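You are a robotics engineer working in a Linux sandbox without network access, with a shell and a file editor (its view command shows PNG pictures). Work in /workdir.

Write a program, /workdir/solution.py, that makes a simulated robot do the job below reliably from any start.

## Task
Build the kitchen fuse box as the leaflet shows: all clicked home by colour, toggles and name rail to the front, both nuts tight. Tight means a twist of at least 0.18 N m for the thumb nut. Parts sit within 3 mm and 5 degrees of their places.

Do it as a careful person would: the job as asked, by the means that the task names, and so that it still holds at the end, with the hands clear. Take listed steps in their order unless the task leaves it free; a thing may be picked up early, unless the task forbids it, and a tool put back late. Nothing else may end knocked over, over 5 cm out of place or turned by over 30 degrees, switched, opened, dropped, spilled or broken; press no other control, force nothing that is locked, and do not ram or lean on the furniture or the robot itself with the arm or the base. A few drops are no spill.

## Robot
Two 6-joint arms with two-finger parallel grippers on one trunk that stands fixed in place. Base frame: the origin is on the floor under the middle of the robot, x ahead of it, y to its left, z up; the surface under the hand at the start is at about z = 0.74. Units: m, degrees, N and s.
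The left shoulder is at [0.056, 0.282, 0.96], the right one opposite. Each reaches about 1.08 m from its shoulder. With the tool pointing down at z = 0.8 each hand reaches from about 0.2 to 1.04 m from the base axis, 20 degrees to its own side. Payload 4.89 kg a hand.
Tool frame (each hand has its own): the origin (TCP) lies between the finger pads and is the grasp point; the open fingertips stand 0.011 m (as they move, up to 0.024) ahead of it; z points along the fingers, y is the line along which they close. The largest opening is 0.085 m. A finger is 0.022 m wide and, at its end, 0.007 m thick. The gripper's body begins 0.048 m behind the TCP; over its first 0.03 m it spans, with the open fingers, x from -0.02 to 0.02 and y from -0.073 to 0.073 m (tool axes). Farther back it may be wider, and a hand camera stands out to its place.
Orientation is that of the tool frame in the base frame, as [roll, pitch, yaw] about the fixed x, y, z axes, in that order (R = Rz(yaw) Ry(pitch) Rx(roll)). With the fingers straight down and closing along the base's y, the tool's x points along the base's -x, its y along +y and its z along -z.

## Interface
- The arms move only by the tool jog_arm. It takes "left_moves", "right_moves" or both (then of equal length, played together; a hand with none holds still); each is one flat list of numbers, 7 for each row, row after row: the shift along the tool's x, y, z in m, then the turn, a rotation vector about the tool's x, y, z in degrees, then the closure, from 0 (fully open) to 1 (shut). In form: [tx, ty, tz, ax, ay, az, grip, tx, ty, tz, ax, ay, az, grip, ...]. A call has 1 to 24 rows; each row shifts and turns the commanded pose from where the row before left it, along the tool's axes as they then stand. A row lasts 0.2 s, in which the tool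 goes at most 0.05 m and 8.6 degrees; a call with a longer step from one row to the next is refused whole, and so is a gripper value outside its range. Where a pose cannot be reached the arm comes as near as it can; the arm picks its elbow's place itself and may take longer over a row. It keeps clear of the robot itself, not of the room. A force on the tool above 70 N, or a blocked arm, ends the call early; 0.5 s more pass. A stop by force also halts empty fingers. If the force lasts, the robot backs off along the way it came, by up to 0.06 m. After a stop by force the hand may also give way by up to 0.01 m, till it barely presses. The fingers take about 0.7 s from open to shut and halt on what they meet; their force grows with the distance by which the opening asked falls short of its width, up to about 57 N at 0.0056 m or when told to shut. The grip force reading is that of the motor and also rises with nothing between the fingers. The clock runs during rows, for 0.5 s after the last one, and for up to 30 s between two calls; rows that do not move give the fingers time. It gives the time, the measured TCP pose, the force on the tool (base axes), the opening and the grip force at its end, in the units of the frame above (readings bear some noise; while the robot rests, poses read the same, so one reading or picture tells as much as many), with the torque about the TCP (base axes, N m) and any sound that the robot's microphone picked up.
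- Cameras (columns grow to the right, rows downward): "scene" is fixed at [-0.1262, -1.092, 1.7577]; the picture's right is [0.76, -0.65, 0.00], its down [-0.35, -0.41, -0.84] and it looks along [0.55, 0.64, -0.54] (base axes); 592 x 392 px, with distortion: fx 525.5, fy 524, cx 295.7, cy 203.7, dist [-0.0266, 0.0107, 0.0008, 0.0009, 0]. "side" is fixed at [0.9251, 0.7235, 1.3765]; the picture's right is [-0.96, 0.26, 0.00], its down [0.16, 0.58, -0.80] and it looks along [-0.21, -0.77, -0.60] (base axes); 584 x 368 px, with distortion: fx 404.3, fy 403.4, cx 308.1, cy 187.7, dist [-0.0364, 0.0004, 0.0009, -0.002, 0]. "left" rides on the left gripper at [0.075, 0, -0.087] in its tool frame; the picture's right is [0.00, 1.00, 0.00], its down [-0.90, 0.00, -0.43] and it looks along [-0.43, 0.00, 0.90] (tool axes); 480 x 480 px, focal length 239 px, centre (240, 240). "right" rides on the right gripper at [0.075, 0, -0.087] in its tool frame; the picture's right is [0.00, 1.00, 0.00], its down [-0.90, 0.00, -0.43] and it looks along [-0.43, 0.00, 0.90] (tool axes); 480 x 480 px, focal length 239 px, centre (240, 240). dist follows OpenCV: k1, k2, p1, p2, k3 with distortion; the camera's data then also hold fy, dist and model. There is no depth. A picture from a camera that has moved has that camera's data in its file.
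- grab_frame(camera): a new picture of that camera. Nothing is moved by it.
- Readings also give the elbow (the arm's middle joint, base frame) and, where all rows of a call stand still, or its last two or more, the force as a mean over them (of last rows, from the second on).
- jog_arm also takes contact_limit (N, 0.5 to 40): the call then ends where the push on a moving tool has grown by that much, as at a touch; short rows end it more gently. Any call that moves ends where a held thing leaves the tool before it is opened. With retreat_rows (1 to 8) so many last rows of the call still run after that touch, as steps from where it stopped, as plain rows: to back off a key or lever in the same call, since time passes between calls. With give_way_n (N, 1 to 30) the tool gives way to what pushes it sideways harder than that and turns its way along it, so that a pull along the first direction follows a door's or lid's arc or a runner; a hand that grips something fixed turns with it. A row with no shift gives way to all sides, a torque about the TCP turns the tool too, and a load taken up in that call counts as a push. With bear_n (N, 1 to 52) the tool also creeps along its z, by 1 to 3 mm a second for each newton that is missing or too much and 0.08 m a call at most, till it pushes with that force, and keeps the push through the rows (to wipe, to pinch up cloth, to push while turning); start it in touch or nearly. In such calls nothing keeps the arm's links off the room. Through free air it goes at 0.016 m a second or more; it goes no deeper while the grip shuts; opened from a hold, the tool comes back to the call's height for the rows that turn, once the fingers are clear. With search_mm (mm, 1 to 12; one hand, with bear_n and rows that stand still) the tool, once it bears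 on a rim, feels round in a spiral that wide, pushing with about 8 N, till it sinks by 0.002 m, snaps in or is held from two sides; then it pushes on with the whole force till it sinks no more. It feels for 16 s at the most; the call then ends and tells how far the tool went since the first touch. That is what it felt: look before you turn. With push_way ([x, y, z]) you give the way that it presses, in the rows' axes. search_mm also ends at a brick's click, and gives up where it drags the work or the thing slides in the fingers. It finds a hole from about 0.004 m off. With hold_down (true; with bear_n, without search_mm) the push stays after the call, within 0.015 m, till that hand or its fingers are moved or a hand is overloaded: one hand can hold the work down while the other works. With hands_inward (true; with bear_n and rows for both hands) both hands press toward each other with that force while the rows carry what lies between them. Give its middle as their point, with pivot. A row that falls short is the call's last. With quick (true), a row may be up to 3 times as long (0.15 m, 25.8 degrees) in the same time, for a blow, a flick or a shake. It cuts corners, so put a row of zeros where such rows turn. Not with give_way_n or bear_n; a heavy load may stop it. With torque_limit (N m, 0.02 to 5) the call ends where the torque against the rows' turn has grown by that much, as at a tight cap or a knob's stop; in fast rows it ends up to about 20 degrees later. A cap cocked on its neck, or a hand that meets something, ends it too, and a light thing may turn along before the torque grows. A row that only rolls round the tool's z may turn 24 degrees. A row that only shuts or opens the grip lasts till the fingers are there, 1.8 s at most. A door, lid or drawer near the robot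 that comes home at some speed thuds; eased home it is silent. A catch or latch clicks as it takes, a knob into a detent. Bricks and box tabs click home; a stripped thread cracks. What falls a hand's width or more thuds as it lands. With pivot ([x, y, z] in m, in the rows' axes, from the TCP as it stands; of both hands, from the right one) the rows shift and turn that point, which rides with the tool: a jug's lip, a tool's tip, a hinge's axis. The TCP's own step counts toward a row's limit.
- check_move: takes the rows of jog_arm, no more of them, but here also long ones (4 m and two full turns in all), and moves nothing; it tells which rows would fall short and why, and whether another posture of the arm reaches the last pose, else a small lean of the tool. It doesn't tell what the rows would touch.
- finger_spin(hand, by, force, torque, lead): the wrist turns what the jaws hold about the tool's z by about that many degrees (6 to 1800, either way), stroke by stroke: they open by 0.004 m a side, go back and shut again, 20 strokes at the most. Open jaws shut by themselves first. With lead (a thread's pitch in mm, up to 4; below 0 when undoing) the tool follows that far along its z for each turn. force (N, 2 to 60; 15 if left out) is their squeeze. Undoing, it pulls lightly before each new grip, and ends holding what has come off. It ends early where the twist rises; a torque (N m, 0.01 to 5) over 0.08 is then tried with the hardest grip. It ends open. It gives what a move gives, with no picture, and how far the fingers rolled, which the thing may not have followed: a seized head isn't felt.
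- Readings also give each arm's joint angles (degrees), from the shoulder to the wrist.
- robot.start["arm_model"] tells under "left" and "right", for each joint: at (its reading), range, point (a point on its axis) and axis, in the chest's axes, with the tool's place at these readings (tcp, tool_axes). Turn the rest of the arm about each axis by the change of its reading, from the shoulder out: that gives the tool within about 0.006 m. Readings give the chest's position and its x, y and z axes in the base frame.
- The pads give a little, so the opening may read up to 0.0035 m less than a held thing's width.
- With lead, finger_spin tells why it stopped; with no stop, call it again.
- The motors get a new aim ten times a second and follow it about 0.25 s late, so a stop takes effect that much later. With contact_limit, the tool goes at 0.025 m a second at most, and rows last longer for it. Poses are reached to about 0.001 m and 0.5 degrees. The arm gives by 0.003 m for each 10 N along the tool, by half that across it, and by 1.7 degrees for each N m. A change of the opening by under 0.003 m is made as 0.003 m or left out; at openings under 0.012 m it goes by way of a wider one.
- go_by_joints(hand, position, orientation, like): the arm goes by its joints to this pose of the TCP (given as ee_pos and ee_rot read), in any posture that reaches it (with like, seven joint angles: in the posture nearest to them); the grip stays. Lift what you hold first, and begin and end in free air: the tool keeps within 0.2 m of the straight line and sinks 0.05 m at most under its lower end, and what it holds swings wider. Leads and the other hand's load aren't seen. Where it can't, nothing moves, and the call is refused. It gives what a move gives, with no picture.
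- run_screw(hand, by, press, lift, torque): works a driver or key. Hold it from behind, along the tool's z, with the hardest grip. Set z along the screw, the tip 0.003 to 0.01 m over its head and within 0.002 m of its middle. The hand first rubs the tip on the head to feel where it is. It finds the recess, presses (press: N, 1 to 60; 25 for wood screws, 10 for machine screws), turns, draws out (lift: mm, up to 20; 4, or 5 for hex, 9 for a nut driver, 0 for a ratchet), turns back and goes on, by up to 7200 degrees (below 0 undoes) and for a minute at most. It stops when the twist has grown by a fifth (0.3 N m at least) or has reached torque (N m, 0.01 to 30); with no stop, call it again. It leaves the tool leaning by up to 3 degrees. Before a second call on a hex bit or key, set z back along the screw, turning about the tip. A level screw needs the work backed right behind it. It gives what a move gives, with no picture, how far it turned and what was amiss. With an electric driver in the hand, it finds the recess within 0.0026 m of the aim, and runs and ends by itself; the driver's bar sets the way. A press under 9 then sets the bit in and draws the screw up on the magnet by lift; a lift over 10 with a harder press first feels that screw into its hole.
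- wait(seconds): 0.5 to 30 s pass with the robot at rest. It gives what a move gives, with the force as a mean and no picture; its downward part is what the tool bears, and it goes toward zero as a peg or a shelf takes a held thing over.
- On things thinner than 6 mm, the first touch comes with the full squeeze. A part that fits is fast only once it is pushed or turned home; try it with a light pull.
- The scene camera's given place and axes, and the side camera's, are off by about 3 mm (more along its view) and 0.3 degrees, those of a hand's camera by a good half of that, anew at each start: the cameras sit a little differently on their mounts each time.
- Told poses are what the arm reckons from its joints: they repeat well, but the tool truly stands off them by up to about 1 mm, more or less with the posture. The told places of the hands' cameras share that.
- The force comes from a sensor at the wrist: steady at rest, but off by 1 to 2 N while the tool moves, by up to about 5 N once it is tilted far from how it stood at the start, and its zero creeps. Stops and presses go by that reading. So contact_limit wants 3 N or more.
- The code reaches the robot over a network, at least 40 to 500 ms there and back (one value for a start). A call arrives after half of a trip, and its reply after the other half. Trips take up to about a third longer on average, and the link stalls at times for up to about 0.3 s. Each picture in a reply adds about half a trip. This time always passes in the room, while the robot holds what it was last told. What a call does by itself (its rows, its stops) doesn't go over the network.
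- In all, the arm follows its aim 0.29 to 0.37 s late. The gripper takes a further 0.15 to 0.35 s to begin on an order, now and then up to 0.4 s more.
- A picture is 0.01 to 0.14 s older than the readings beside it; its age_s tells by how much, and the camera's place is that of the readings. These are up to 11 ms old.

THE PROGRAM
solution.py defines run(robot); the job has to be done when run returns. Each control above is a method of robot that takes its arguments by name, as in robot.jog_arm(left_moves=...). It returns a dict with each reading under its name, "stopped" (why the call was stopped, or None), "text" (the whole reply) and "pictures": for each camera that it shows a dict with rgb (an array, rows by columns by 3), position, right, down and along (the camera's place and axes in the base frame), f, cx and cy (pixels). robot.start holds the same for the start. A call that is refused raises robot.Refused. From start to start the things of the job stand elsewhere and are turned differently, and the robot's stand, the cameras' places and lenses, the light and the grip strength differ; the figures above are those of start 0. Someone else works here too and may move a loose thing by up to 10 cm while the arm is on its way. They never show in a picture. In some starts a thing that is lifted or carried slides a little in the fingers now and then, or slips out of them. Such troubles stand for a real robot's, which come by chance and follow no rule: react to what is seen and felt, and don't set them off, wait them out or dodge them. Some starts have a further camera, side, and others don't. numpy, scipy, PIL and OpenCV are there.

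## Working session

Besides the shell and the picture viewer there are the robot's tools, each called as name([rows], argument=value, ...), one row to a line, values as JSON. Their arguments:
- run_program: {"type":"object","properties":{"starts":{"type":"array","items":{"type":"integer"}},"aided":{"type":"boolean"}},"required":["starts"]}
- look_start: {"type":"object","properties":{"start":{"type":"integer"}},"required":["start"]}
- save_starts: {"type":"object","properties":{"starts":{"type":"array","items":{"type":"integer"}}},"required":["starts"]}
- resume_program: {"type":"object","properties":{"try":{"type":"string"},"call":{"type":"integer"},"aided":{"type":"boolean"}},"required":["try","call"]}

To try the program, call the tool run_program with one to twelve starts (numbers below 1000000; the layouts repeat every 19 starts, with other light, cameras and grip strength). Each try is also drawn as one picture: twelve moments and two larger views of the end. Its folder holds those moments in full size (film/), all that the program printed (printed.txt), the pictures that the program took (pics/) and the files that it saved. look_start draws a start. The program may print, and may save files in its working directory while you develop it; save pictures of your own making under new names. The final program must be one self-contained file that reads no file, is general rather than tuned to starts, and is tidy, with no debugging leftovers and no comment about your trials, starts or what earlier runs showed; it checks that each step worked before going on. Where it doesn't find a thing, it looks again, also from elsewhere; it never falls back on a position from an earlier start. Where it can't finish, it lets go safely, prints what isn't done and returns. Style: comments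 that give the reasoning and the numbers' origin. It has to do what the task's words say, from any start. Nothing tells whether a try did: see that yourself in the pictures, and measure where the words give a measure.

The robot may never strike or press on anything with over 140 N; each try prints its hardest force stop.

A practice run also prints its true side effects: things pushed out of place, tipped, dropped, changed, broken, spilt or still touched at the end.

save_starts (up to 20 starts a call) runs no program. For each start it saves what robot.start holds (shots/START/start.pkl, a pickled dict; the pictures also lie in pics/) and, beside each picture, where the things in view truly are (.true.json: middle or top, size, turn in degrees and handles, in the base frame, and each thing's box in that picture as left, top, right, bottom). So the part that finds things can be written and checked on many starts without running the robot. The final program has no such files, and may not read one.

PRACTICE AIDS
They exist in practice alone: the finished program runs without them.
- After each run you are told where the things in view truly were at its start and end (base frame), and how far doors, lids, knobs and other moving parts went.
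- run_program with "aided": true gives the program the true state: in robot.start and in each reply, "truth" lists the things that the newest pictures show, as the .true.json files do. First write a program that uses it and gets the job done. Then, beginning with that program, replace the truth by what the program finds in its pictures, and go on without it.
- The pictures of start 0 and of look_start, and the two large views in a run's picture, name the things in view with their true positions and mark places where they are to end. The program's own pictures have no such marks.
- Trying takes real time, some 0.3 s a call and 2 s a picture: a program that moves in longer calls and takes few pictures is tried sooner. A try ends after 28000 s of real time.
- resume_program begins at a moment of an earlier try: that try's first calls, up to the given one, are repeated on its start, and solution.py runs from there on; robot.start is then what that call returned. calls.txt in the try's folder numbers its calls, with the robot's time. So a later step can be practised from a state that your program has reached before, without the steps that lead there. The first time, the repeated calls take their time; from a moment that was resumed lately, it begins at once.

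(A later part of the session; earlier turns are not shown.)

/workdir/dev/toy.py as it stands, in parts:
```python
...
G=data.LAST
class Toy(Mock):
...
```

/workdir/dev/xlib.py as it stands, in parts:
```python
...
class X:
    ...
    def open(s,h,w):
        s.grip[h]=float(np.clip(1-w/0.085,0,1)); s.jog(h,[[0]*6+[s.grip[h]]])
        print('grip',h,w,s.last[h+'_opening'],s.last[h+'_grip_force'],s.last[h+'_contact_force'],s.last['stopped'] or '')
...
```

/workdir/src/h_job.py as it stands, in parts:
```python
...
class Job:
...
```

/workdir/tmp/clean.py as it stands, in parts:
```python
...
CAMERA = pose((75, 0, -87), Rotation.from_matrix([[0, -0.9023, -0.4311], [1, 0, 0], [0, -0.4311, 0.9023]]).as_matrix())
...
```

```bash
cd /workdir && python -m black --version 2>&1 | head -1; for f in src/*.py; do awk -v f=$(basename $f) 'length>120 && !/#D$/{print f":"FNR":"$0}' $f; done | cut -c1-200
```

```text
python3.13: No module named black
b_parts.py:86:        frame = pose(rotation=turn(180 * Y if down[2] > 0.999999 else unit(axis) * np.degrees(np.arctan2(np.linalg.norm(axis), -down[2]))))
b_parts.py:94:        return any(-frame[2, :3] @ twin[:3, :3] @ down > np.cos(np.radians(angle)) for twin in self.twins for frame in frames)
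b_parts.py:104:            if (tipping > 9 or upright) and self.possible(down) and not self.among(down, [other for _, other in rests], 1):
b_parts.py:110:        """Its rests, then the ways in which it may lean on something: a golden spiral of directions, 14 degrees apart."""
b_parts.py:127:    return Kind(name, device_solids(half, colour), bulk, (0, 0, 30), zones, entry=[(4, -98, 25), (4, 0, 25), (0, 0, 23)], caught=4.5)
b_parts.py:132:    solids = [box((-34.7, 34.7), (-6.8, 6.8), (0.2, 17.8), colour), box((-31.9, 31.9), (-3.9, 3.9), (17.8, 22), "brass")]
b_parts.py:142:COMB = [box((-71.3, 71.3), (-13, 13), (8, 11.8), "orange"), box((-71.3, 71.3), (-13, -6.1), (11.8, 21), "orange")]  # flange, ridge
b_parts.py:143:BUSBAR = Kind("busbar", COMB + [box((x - 2.5, x + 2.5), (8.2, 9.8), (0, 8), "copper") for x in PITCH * np.arange(-3.5, 4)],
b_parts.py:149:# No grasp turns it from its edge on to its teeth, or from its back on to its edge; it has to be tilted past its balance.
b_parts.py:153:# A nut is turned by its upper half, so that the fingers pass over the breakers beside it. Its flat faces catch the light.
b_parts.py:167:FURNITURE = [box((-410, 410), (-390, 700), (-50, TABLE), "table"), box((-399.5, 399.5), (-140, 199.5), (TABLE, 0), "mat"),
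c_arm.py:27:    """The joint angles for one or many tool poses, elbow up. Where the arm is too short, they are those at full stretch."""
c_arm.py:30:    swing = np.arctan2(wrist[..., 1], wrist[..., 0]) - np.arcsin(SIDE_STEP / np.maximum(np.hypot(wrist[..., 0], wrist[..., 1]), SIDE_STEP))
c_arm.py:35:    elbow = np.arccos(np.clip((far ** 2 + high ** 2 - UPPER_ARM ** 2 - FOREARM ** 2) / (2 * UPPER_ARM * FOREARM), -1, 1))
c_arm.py:48:    return in_range(joints_for(side, tools), reserves) & (tools[..., 0, 3] - TOOL_LENGTH * tools[..., 0, 2] > 270 + 30 * min(reserves, 1))
c_arm.py:82:                    prism((-8, 8), [(s * (inner + y), tip - z) for y, z in ((7, 7), (11.5, 11), (13, 38), (7, 38))], "black")]
c_arm.py:85:            outline = [(s * (y + dy), z + dz) for y, z in rod for dy, dz in ((7.5, 3), (3, 7.5), (-3, 7.5), (-7.5, 3), (0, -7))]
c_arm.py:92:CAMERA_BODY = [(np.array([(x, y, z) for y in (-17, 17) for x, z in ((62, -93), (88, -79), (100, -106), (74, -123))], float), "black"),
c_arm.py:148:            tops[within] = np.where((np.outer(top, planes[:, 2]) <= lack + 0.01).all(1), np.maximum(tops[within], top), tops[within])
d_motion.py:24:    return [pose(a[:3, 3] + s * (b[:3, 3] - a[:3, 3]), turn(s * vector) @ a[:3, :3]) for s in np.arange(1, count + 1) / count]
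d_motion.py:52:    return min(obstacles.clearance(apply(tool, points), enough=enough), obstacles.clearance(balls[:, :3], balls[:, 3] + 5, enough))
d_motion.py:79:    return [tool for a, b in best for tool in [tool for tool, _ in by_joints(side, a, b, ROW_LENGTH, ROW_TURN)] + [b]] or [goal]
d_motion.py:112:        steps, lowest = np.unique(np.round(points[:, :2] / 5).clip(-self.RIM, self.RIM).astype(int) + self.RIM, axis=0, return_index=True)
d_motion.py:128:        pairs = [(index[1:], index[:-1], 10), (index[:, 1:], index[:, :-1], 10), (index[1:, 1:], index[:-1, :-1], 14), (index[1:, :-1], index[:-1, 1:], 14)]
d_motion.py:141:                corners.append(next(j for j in range(len(chain), i, -1) if j == i + 1 or self.along(risks, np.linspace(places[i], places[j], 150)).mean()
d_motion.py:143:            legs = [np.linspace(a, b, int(np.linalg.norm(b - a) / 27) + 2) for a, b in zip(places[corners], places[corners[1:]])]
d_motion.py:160:        turning = [self.tools(self.cells.reshape(-1, 2)[cell], z, rotation) for z, rotation in zip(np.linspace(*ends, len(rotations)), rotations)]
d_motion.py:172:        self.load, self.hold, self.width = None, None, 0  # the part in the fingers, its pose in the tool's frame, its width
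d_motion.py:240:            path = Chart(self.side, site, obstacles, skittles, points, apply(self.hold, self.load.kind.centre)).way(self.tool, goal)
d_motion.py:242:            if not reachable(self.side, np.array(path), 0.2).all() or any(obstacles.clearance(balls[:, :3], balls[:, 3]) < 6 for balls in links):
e_vision.py:94:        """Looks across each edge for steps in colour: where they are, to a fraction of a pixel, and how clear (1 is plain).
e_vision.py:119:    """The camera's place on the hand, from the light strips on the sides of the open fingers; the nominal one if unclear.
e_vision.py:125:    marks = [((11, side * y, z), Z, side * np.sign(47 - y) * Y) for side in (-1, 1) for y in (inner, outer) for z in range(-24, -6, 2)]
e_vision.py:152:    chosen = np.flatnonzero(picture.shows(picture.project(points)) & (np.abs(dot(ways, points - picture.eye)) < 0.93 * distance))
e_vision.py:184:    votes = most_met(clearness * worth[:, None], normals @ shifts.T, span) * (1 - 0.08 * (shifts ** 2).sum(1) / span ** 2)
e_vision.py:197:        found = [evidence(picture, shape, frame, chosen, contrast, span, axes) for picture, chosen, contrast in outlines if len(chosen) >= 12]
e_vision.py:201:        expected, each = shift * (stage == 0), np.arange(len(place))  # the shift keeps parallel edges from being mixed up
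e_vision.py:229:    alike = likeness(tint(picture.sample(picture.smooth, grid[seen][None])[0]), tint(shaded(colour[seen], normal[seen])))
e_vision.py:232:    pixels, normals, _ = picture.crossings(apply(frame, shape.edge_points[chosen]), shape.edge_ways[chosen] @ frame[:3, :3].T)
e_vision.py:286:    faces = [(point, tuple(materials[i])) for i, count in enumerate(np.floor(40 * shares / shares.sum()).astype(int)) if count
e_vision.py:292:    """Which of a picture's pixels have the colour that the known scene gives them, and which lie at one of its edges."""
e_vision.py:312:        self.sources = tint(cv2.GaussianBlur(picture.rgb, (0, 0), blur)), np.dstack([picture.free, *explained(picture, scene)])
e_vision.py:322:            tints, masks = (cv2.warpPerspective(source, lens @ to_camera, self.size, flags=cv2.INTER_LINEAR | cv2.WARP_INVERSE_MAP) for source in self.sources)
e_vision.py:323:            ahead = np.add.outer(to_camera[2, 1] * np.arange(self.size[1]), to_camera[2, 0] * np.arange(self.size[0])) + to_camera[2, 2] > 0
e_vision.py:328:            self.layers[level] = tints, hidden, 1 - 0.65 * masks[..., 1], strength, (dot(dy, dy) - dot(dx, dx)) / power, -2 * dot(dx, dy) / power
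e_vision.py:338:                along = np.maximum(np.float32(np.cos(2 * np.pi * what / WAYS)) * cosine + np.float32(np.sin(2 * np.pi * what / WAYS)) * sine, 0)
e_vision.py:346:        """The poses at which a part in one stance, that high over the mat, matches best, each with its score from 0 to 1."""
e_vision.py:356:            whats = (np.round((headings + yaw) * WAYS / 180).astype(int) % WAYS).tolist() + [colour for _, colour in faces]
e_vision.py:366:            found.append((best[y, x] / 3 / len(points), pose(place, turn(yaws[best_yaw[y, x]] * Z)) @ kind.stances[stance]))
e_vision.py:375:    return above[2] + ways[:, 2] * trace([item for item in scene if np.abs(item[1][2, :3]).max() > 0.999], above, ways)[0]
e_vision.py:392:        points[:, :2] += (middle - points)[:, :2] * np.minimum(1, 3.5 / (np.linalg.norm((middle - points)[:, :2], axis=1, keepdims=True) + 1e-9))
e_vision.py:437:        return [fitted(pictures, kind, other, scene, spread, reach) for other in lookalikes(kind, start) if other is start or lies_flat(kind, other)]
e_vision.py:463:    pixels, normals, _ = picture.crossings(apply(frame, shape.edge_points[chosen]), shape.edge_ways[chosen] @ frame[:3, :3].T)
e_vision.py:472:    """Fits a part in any pose, which takes pictures from several sides. It is taken to lie flat if that suits them too."""
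e_vision.py:475:        scores = [view.score * (1 - overspill(picture, kind, view.frame, scene)) for picture, view in zip(pictures, views)]
e_vision.py:494:    starts = [shifted(turned(frame, swing * axes[:, 1], pads), -drop * Z) for swing in (0, -8, 8, -18, 18) for drop in (0, 5, 11)]
f_plan.py:20:            cells = np.array(list(itertools.product(*[((np.arange(n) + 0.5) / n - 0.5) * s for n, s in zip(counts, size)])))
f_plan.py:25:                sides, tips = (a.reshape(-1, 1) for a in np.meshgrid((0, -4, 4, -8, 8, -14, 14, -21, 21), depths - reach))
f_plan.py:30:                cost = 2500 / np.maximum(area, 1) + 0.7 * np.abs(lever @ x) + 0.15 * np.abs(lever @ z) + 0.2 * np.abs(sides[:, 0])
f_plan.py:41:            self.widths, self.costs, self.zones = (np.tile(a, len(copies)) for a in (self.widths, self.costs, self.zones))
f_plan.py:92:    for stop in [tool] + [shifted(tool, offset) for offset in offsets] + [backed(tool, retreat / 2), backed(tool, retreat)]:
f_plan.py:94:        room = min(room, room_at(obstacles, *posture(side, joints), hand_points(round(width)), 6)) if in_range(joints, 0.8) else 0
f_plan.py:102:        own = min(kind.bulk.distance(apply(grasp, points)).min(), hand_shape(opening).distance(apply(inverse(grasp), kind.bulk.edge_points)).min())
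f_plan.py:103:        open_room = min(room, 2 * own, *(obstacles.clearance(apply(backed(tool, by), points), enough=6) for by in range(0, retreat + 1, 10)))
f_plan.py:177:        arm, target, approach, grasp, width = arms[int(a)], targets[int(t)][0], approaches[int(i)], grasps.tools[int(i)], grasps.widths[int(i)]
f_plan.py:187:                best, best_cost = Move(arm, part, approach, grasp, width, target, taking[a, i][1], leaving[1], seats, cost), cost
g_world.py:28:    near = np.linalg.norm(apply(a.frame, a.kind.shape.middle) - apply(b.frame, b.kind.shape.middle)) < a.kind.shape.radius + b.kind.shape.radius
g_world.py:34:    return any(np.less(apart(a @ pose(kind.centre), b @ twin @ pose(kind.centre)), (10, 20)).all() for twin in kind.twins)
g_world.py:89:        return Obstacles([(shape, self.site) for shape in fixed] + [(p.kind.bulk, p.frame) for p in [self.box] + self.parts if p is not without])
g_world.py:92:        """The poses on the bare table in front of the board in which a part, turned that way, is well clear of all else."""
g_world.py:99:            if y + corners[:, 1].min() > -375 and all(min(separation(there, other), separation(other, there)) > 45 for other in near):
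g_world.py:105:        score, share, frame = best_of(fit_lying([picture], kind, frame, [(WORKPLACE, frame if self.site is None else self.site)])
g_world.py:165:        matches = [match for floor in floors for stance in stances for match in overhead.matches(kind, stance, self.needed[kind] + 2, floor)]
g_world.py:181:            if part.score >= enough and self.missing()[part.kind] and not any(clash(part, other) for other in self.parts):
g_world.py:222:        """Takes in pictures of a place where something has happened. A fallen part may hide the box, or have shifted it."""
g_world.py:244:                    part, resting = Part(kind, frame, score), apart(frame, rested(pictures[0], kind, frame, scene))[0] < 7
h_job.py:7:LOOKOUTS = [(250, 15), (0, 50), (-250, 25), (-270, -90), (0, -130), (250, -130), (200, 130), (-130, 150), (200, -270), (-200, -270)]
h_job.py:82:        pictures = [picture for picture in (self.look_at((*place, MAT + 20), distance, way) for way in SIGHTS) if picture is not None]
h_job.py:122:            moves = [best_move(self.arms, self.arm, part, targets(part), world.obstacles(part), box, unrest, skew) for part in parts]
h_job.py:130:            rests, targets = part.kind.rests[part.kind is BUSBAR:][:count], []  # the busbar stands upright only in its rest
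h_job.py:133:                frames = [frame for yaw in range(0, 360, 30) for frame in world.free_places(part, turn(yaw * Z) @ rest[:3, :3])
h_job.py:141:                        costs += np.minimum(grasps_of(kind).righting_costs(frames, middles, world.site), 260 - 60 * rest[2, 2])
h_job.py:159:            gaps = {other: separation(wanted[0], other) if wanted else 100 * (not other.pictures) for other in world.parts if other not in wanted}
h_job.py:200:        # 8 mm short of the width gives the full grip. If wide fingers missed and shut, their tips would come far forward.
h_job.py:237:        """Lowers the load toward a pose till it stands. A touch that comes early, as after a slide, has to come twice."""
h_job.py:241:            if not arm.line(shifted(goal, -7 * Z), contact_limit=4) or not goal[2, 3] + 3 < arm.tool[2, 3] < height - 1.5:
h_job.py:275:        spot = min((place @ twin for twin in kind.twins), key=lambda spot: apart(world.box.frame @ spot, move.target)[1])
h_job.py:288:                if not in_range(joints, 0.5) or room_at(world.obstacles(part), *posture(arm.side, joints), hand_points(round(arm.opening))) < 0.5:
h_job.py:359:        arm.send([[0, 0, 0, 0, 0, 0, loose], [0, 0, -0.92, 0, 0, 0, loose], *[[0, 0, 0, 0, 0, back / count, loose]] * count,
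h_job.py:407:        """Leaves the hand empty and clear of things after a try that has failed. What it has touched is looked for anew."""
h_job.py:422:        """One of the leaflet's steps. The unrest grows with each plan that has failed, and each trouble that comes back."""
h_job.py:470:                self.lower(shifted(arm.tool, (MAT + TABLE - apply(arm.load.frame, arm.load.kind.bulk.corners)[:, 2].min()) * Z))
```

```bash
cd /workdir && cat dev/toy.py; head -20 dev/ov.py; cat dev/data.py | head -40
```

```text
# toy world with rendered pictures: runs the whole program offline to find logic errors. usage: toy.py layout seed droprate [first step] [last step]
from p1 import *
import traceback; R_=Rotation
G=data.LAST
class Toy(Mock):
    def __init__(s,L,seed,rate):
        super().__init__(L); s.rng=np.random.default_rng(seed); s.rate=rate
        _,job=setup(L,seed%2); s.things=job.world.parts; s.box=job.world.site; s.held=None; s.heard=''; s.spun=0; s.cpu=0; s.sunk=0
        s.start=dict(s.start); s.start['pictures']={h:s.shot(h) for h in s.T}
    def tool(s,h): return pose(s.T[h][0]*1000,s.T[h][1])
    def scene(s,wo=None): return [(WORKPLACE,s.box),(BASE.shape,s.box)]+[(p.kind.shape,p.frame) for p in s.things if p is not wo]
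    def shot(s,h):
        t0=time.process_time(); cam=s.tool(h)@CAMERA; u=np.indices((480,480))[::-1].reshape(2,-1).T+0.5
        rays=unit(np.c_[(u-240)/239,np.ones(len(u))])@cam[:3,:3].T; im=np.zeros((len(u),3)); sc=s.scene()
        for i in range(0,len(u),20000):
            _,c,n,_=trace(sc,cam[:3,3],rays[i:i+20000]); im[i:i+20000]=shaded(c,n)*(1+0.08*n[:,:1]+0.04*n[:,1:2])
        im=cv2.GaussianBlur(im.reshape(480,480,3),(0,0),0.7)+s.rng.normal(0,3,(480,480,3)); s.cpu+=time.process_time()-t0
        return dict(rgb=im.clip(0,255).astype(np.uint8),position=cam[:3,3]/1000,right=cam[:3,0],down=cam[:3,1],along=cam[:3,2],f=239.,cx=240.,cy=240.)
    def grab_frame(s,camera): s.t+=.4; return dict(pictures={camera:s.shot(camera)})
    def seat_of(s,p):
        for k,pl in STEPS:
            f=s.box@pose(pl)
            if k is p.kind and np.linalg.norm((f-p.frame)[:2,3])<3 and p.frame[2,2]>.99: return f
    def floor(s,p):
        f=s.seat_of(p)
        if f is not None: return p.frame[2,3]-f[2,3]-(max(0,7.9-s.spun/360) if p.kind is NUT else 0 if p.kind is COVER or getattr(p,'home',0) else 1.2)
        pts=apply(p.frame,p.kind.bulk.edge_points); return (pts[:,2]-ground_under(pts,[(Shape2,s.box)])).min()
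    def fall(s,p):
        c=apply(p.frame,p.kind.centre)
        for i in range(200):
            r=p.kind.rests[s.rng.integers(p.kind is BUSBAR,len(p.kind.rests))] if p.kind is not COVER else p.kind.rests[0]
            f=pose((*(c[:2]+s.rng.normal(0,20+i,2)),MAT+50),turn(s.rng.uniform(0,360)*Z))@r; pts=apply(f,p.kind.bulk.edge_points); g=ground_under(pts,s.scene(p))
            if np.ptp(g)<1 and g.min()>MAT-12 and g.max()<MAT+1: break
        p.frame=shifted(f,(g-pts[:,2]).max()*Z); print('  fell',p.kind.name,(inverse(s.box)@p.frame)[:3,3],p.frame[2,:3])
    def jog_arm(s,**k):
        h='left' if 'left_moves' in k else 'right'; rows=np.reshape(k[h+'_moves'],(-1,7)); stopped=None; heard=''; s.calls+=1; s.t+=.8; assert 1<=len(rows)<=24
        drop=s.rng.integers(len(rows)) if s.held and len(rows)>11 and not k.get('torque_limit') and s.rng.random()<s.rate else -1
        for i,r in enumerate(rows):
            assert np.linalg.norm(r[:3])<=.05 and (np.linalg.norm(r[3:6])<=8.6 or not r[:5].any() and abs(r[5])<=24) and 0<=r[6]<=1,r
            n=int(np.linalg.norm(r[:3])/.001)+1 if s.held and len(rows)<8 else 1; s.t+=max(.2,np.linalg.norm(r[:3])/.025*('contact_limit' in k))
            for _ in range(n):
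                p,R=s.T[h]; s.T[h]=(p+R@r[:3]/n,R@R_.from_rotvec(r[3:6]/n,degrees=True).as_matrix())
                up=min(s.sunk,max(0,(R@r[:3])[2]/n)); s.sunk-=up; s.T[h]=(s.T[h][0]-up*Z,s.T[h][1])
                if s.held:
                    part,hold=s.held; part.frame=s.tool(h)@hold
                    if part.kind is NUT and s.seat_of(part) is not None and not r[:5].any():
                        s.spun+=r[5]
                        if s.spun>7.9*360 and k.get('torque_limit'): stopped='torque'
                    gap=s.floor(part) if len(rows)<8 else 1
                    if gap<-0.01 and (R@r[:3])[2]<0:
                        if 'contact_limit' not in k and s.seat_of(part) is not None and part.kind not in (NUT,COVER): part.home=1; heard='heard: snap'; gap=min(0,s.floor(part))
                        s.T[h]=(s.T[h][0]-gap*Z/1000,s.T[h][1]); part.frame=s.tool(h)@hold
                        if 'contact_limit' in k: stopped='touch'; break
                        s.sunk-=gap/1000
            want=.085*(1-r[6])
            if i==drop: part=s.held[0]; s.held=None; s.fall(part); s.w[h]=0; stopped='left'; break
            if s.held and want>s.w[h]+.001:
                part=s.held[0]; s.held=None
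                if s.seat_of(part) is None and s.floor(part)>4: print('  released at',(inverse(s.box)@part.frame)[:3,3],part.frame[2,:3]); s.fall(part)
                elif part.kind is not NUT and s.seat_of(part) is not None: part.frame=shifted(part.frame,-s.floor(part)*Z)
                elif part.kind is NUT and s.seat_of(part) is not None: part.frame=shifted(part.frame,-s.floor(part)*Z)
            if not s.held:
                if want<s.w[h]-.002 and (r[6]==1 or len(rows)==1):
                    for part in s.things:
                        q=apply(inverse(s.tool(h))@part.frame,SKIN(part.kind)); tip=reach_of_tips(20); q=q[(abs(q[:,0])<11)&(q[:,2]<tip-1)&(q[:,2]>tip-37)&(abs(q[:,1])<s.w[h]*500+.5)]
                        if len(q) and s.w[h]>.05 or len(q) and np.ptp(q[:,1])>3:
                            for _ in range(2):
                                tip=reach_of_tips(min(85,np.ptp(q[:,1]))); q=apply(inverse(s.tool(h))@part.frame,SKIN(part.kind)); q=q[(abs(q[:,0])<11)&(q[:,2]<tip-1)&(q[:,2]>tip-37)&(abs(q[:,1])<s.w[h]*500+.5)]
                                if not len(q): break
                            if not len(q): continue
                            hold=shifted(inverse(s.tool(h))@part.frame,-(q[:,1].max()+q[:,1].min())/2*Y); a=np.abs(hold[1,:3]).argmax(); ax=hold[:3,a]*np.sign(hold[1,a])
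                            if part.kind is not NUT: hold=turned(hold,np.degrees(np.cross(ax,Y)),15*Z)
                            s.held=(part,hold); want=np.ptp(q[:,1])/1000*(ax[1]>.995 or part.kind is NUT) or G['JOB'].width/1000
                            if part.kind is NUT and s.seat_of(part) is None: s.spun=0
                            break
                s.w[h]=want
            if stopped: break
        r=s.reply(); r.update(stopped=stopped,text=heard); s.sunk*=bool(s.held); r[h+'_contact_force']=[0,0,1900*s.sunk]
        if s.spun>7.9*360: r[h+'_moment']=[0,0,.45]
        return r
    def finger_spin(s,hand,**k): s.spun=3000; s.held=None; s.w[hand]=.035; r=s.reply(); r['stopped']='twist'; r['text']='torque asked for'; return r
Shape2=Shape(FURNITURE[:2]); SKIN=functools.lru_cache(None)(lambda k:skin(k.solids+[box((900,950),(0,1),(0,1),'black')],1.5))
if __name__=='__main__':
    L,seed,rate=int(sys.argv[1]),int(sys.argv[2]),float(sys.argv[3]); toy=Toy(L,seed,rate)
    G['log']=lambda *a: print('%5.0f'%toy.t,*a,flush=True) if not a[0].startswith(('   press','   box','   held','   carry','   shut','   contact','   tighten','   put','   regrip')) else None
    if len(sys.argv)>4:
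        G['STEPS']=[STEPS[i] for i in eval(sys.argv[4])]; G['log']=lambda *a: print('%5.0f'%toy.t,*a,flush=True)
    G['note']=lambda *a:None; G['find_mount']=lambda shot:CAMERA.copy()
    pick=Job.pick
    def pick2(self,m): G['JOB']=m; pick(self,m)
    Job.pick=pick2; t0=time.process_time()
    G['run'](toy); print('END t',toy.t,'cpu',time.process_time()-t0-toy.cpu)
# ov.py run pic[,pic..] kind : overlay of the believed pose on the pictures (note taken BEFORE the fit of that picture; 'n' uses next note)
from p1 import *
ALL={k.name:k for k in KIND.values()}
def notes(run):
    out=[]; f=open(f'/workdir/runs/{run}/notes.pkl','rb')
    while True:
        try: out.append(pickle.load(f))
        except EOFError: return out
def pics(run):
    N=notes(run); S=shots(run); S=[s for s in S if not os.path.basename(s['file']).startswith('000')]
    return {n['pic']:(n,S[n['pic']-3]) for n in N[2:]}
def world_of(n):
    w=World(); w.site=n['site']; w.box.frame=n['box']
    for k,pl in (STEPS[:n['done']] if n.get('built') is None else [STEPS[i] for i in n['built']]):
        p=Part(k,None,1); w.parts.append(p); w.build_in(p,pose(pl))
    w.parts=[Part(ALL[k],f,1) for k,f in n['parts']]; return w
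def zoom(pic,items,centre,half=70,z=4,raw=None):
    u=np.clip(np.round(pic.project(np.array([centre]))[0]).astype(int),half,480-half); o=u-half
    im=np.clip(255*(pic.rgb/255.).clip(0,2)**0.7,0,255).astype(np.uint8)[o[1]:o[1]+2*half,o[0]:o[0]+2*half]; im=cv2.resize(im,None,fx=z,fy=z,interpolation=cv2.INTER_CUBIC)
    for shape,frame,scene,col in items:
import glob,json,pickle,cv2,numpy as np,os,re
from mock import truth_of
BOX={int(k):v for k,v in json.load(open('/workdir/dev/box.json')).items()}
def shot(f):
    f=os.path.splitext(f)[0]; d=json.load(open(f+'.json')); d={k:(np.array(v) if isinstance(v,list) else v) for k,v in d.items()}
    d['rgb']=cv2.imread(f+'.png')[...,::-1].copy(); d['side']='left' if f.endswith('left') else 'right'; d['file']=f; return d
def shots(run): return [shot(f) for f in sorted(glob.glob(f'/workdir/runs/{run}/pics/*.png')) if re.search('left|right',os.path.basename(f))]
SURVEYS=sorted(int(d.split('start')[1]) for d in glob.glob('/workdir/runs/007_*'))
def sheet(ims,cols,scale=1,name='/workdir/tmp/v.png'):
    ims=[cv2.resize(np.ascontiguousarray(i),None,fx=scale,fy=scale,interpolation=cv2.INTER_AREA if scale<1 else cv2.INTER_CUBIC) for i in ims]
    h=max(i.shape[0] for i in ims); w=max(i.shape[1] for i in ims); out=np.zeros((h*-(-len(ims)//cols),w*cols,3),np.uint8)
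    for k,i in enumerate(ims): out[k//cols*h:k//cols*h+i.shape[0],k%cols*w:k%cols*w+i.shape[1]]=i
    cv2.imwrite(name,out[...,::-1])
def load(pattern='[a-z]_*.py'):
    g={'log':lambda *a:None,'__name__':'builtins'}
    for f in sorted(glob.glob('/workdir/src/'+pattern)): exec(compile(open(f).read(),f,'exec'),g)
    class G(dict): pass
    global LAST; LAST=g
    return {k:v for k,v in g.items() if not k.startswith('__')}
```

```bash
cd /workdir/dev && cat > reg.py <<'E'
# reg.py L seed rate out : toy run that writes every call, for comparing two versions of src
from toy import *
L,seed,rate=int(sys.argv[1]),int(sys.argv[2]),float(sys.argv[3]); toy=Toy(L,seed,rate); out=open(sys.argv[4],'w')
G['log']=lambda *a:None; G['note']=lambda *a:None; G['find_mount']=lambda shot:CAMERA.copy()
pick=Job.pick
def pick2(self,m): G['JOB']=m; pick(self,m)
Job.pick=pick2; jog=toy.jog_arm
def jog2(**k):
    print({a:(np.round(v,5)+0.0).tolist() for a,v in k.items()},file=out,flush=True); return jog(**k)
toy.jog_arm=jog2
G['run'](toy); print('END',toy.t,toy.calls)
E
export OMP_NUM_THREADS=1 OPENBLAS_NUM_THREADS=1
(python reg.py 1 3 0.2 ../tmp/regA0.txt > ../tmp/regA0.out 2>&1 &); (python reg.py 18 4 0.2 ../tmp/regB0.txt > ../tmp/regB0.out 2>&1 &); sleep 20; cat ../tmp/reg?0.out; wc -l ../tmp/reg?0.txt
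```

```text
   10 ../tmp/regA0.txt
   14 ../tmp/regB0.txt
   24 total
```

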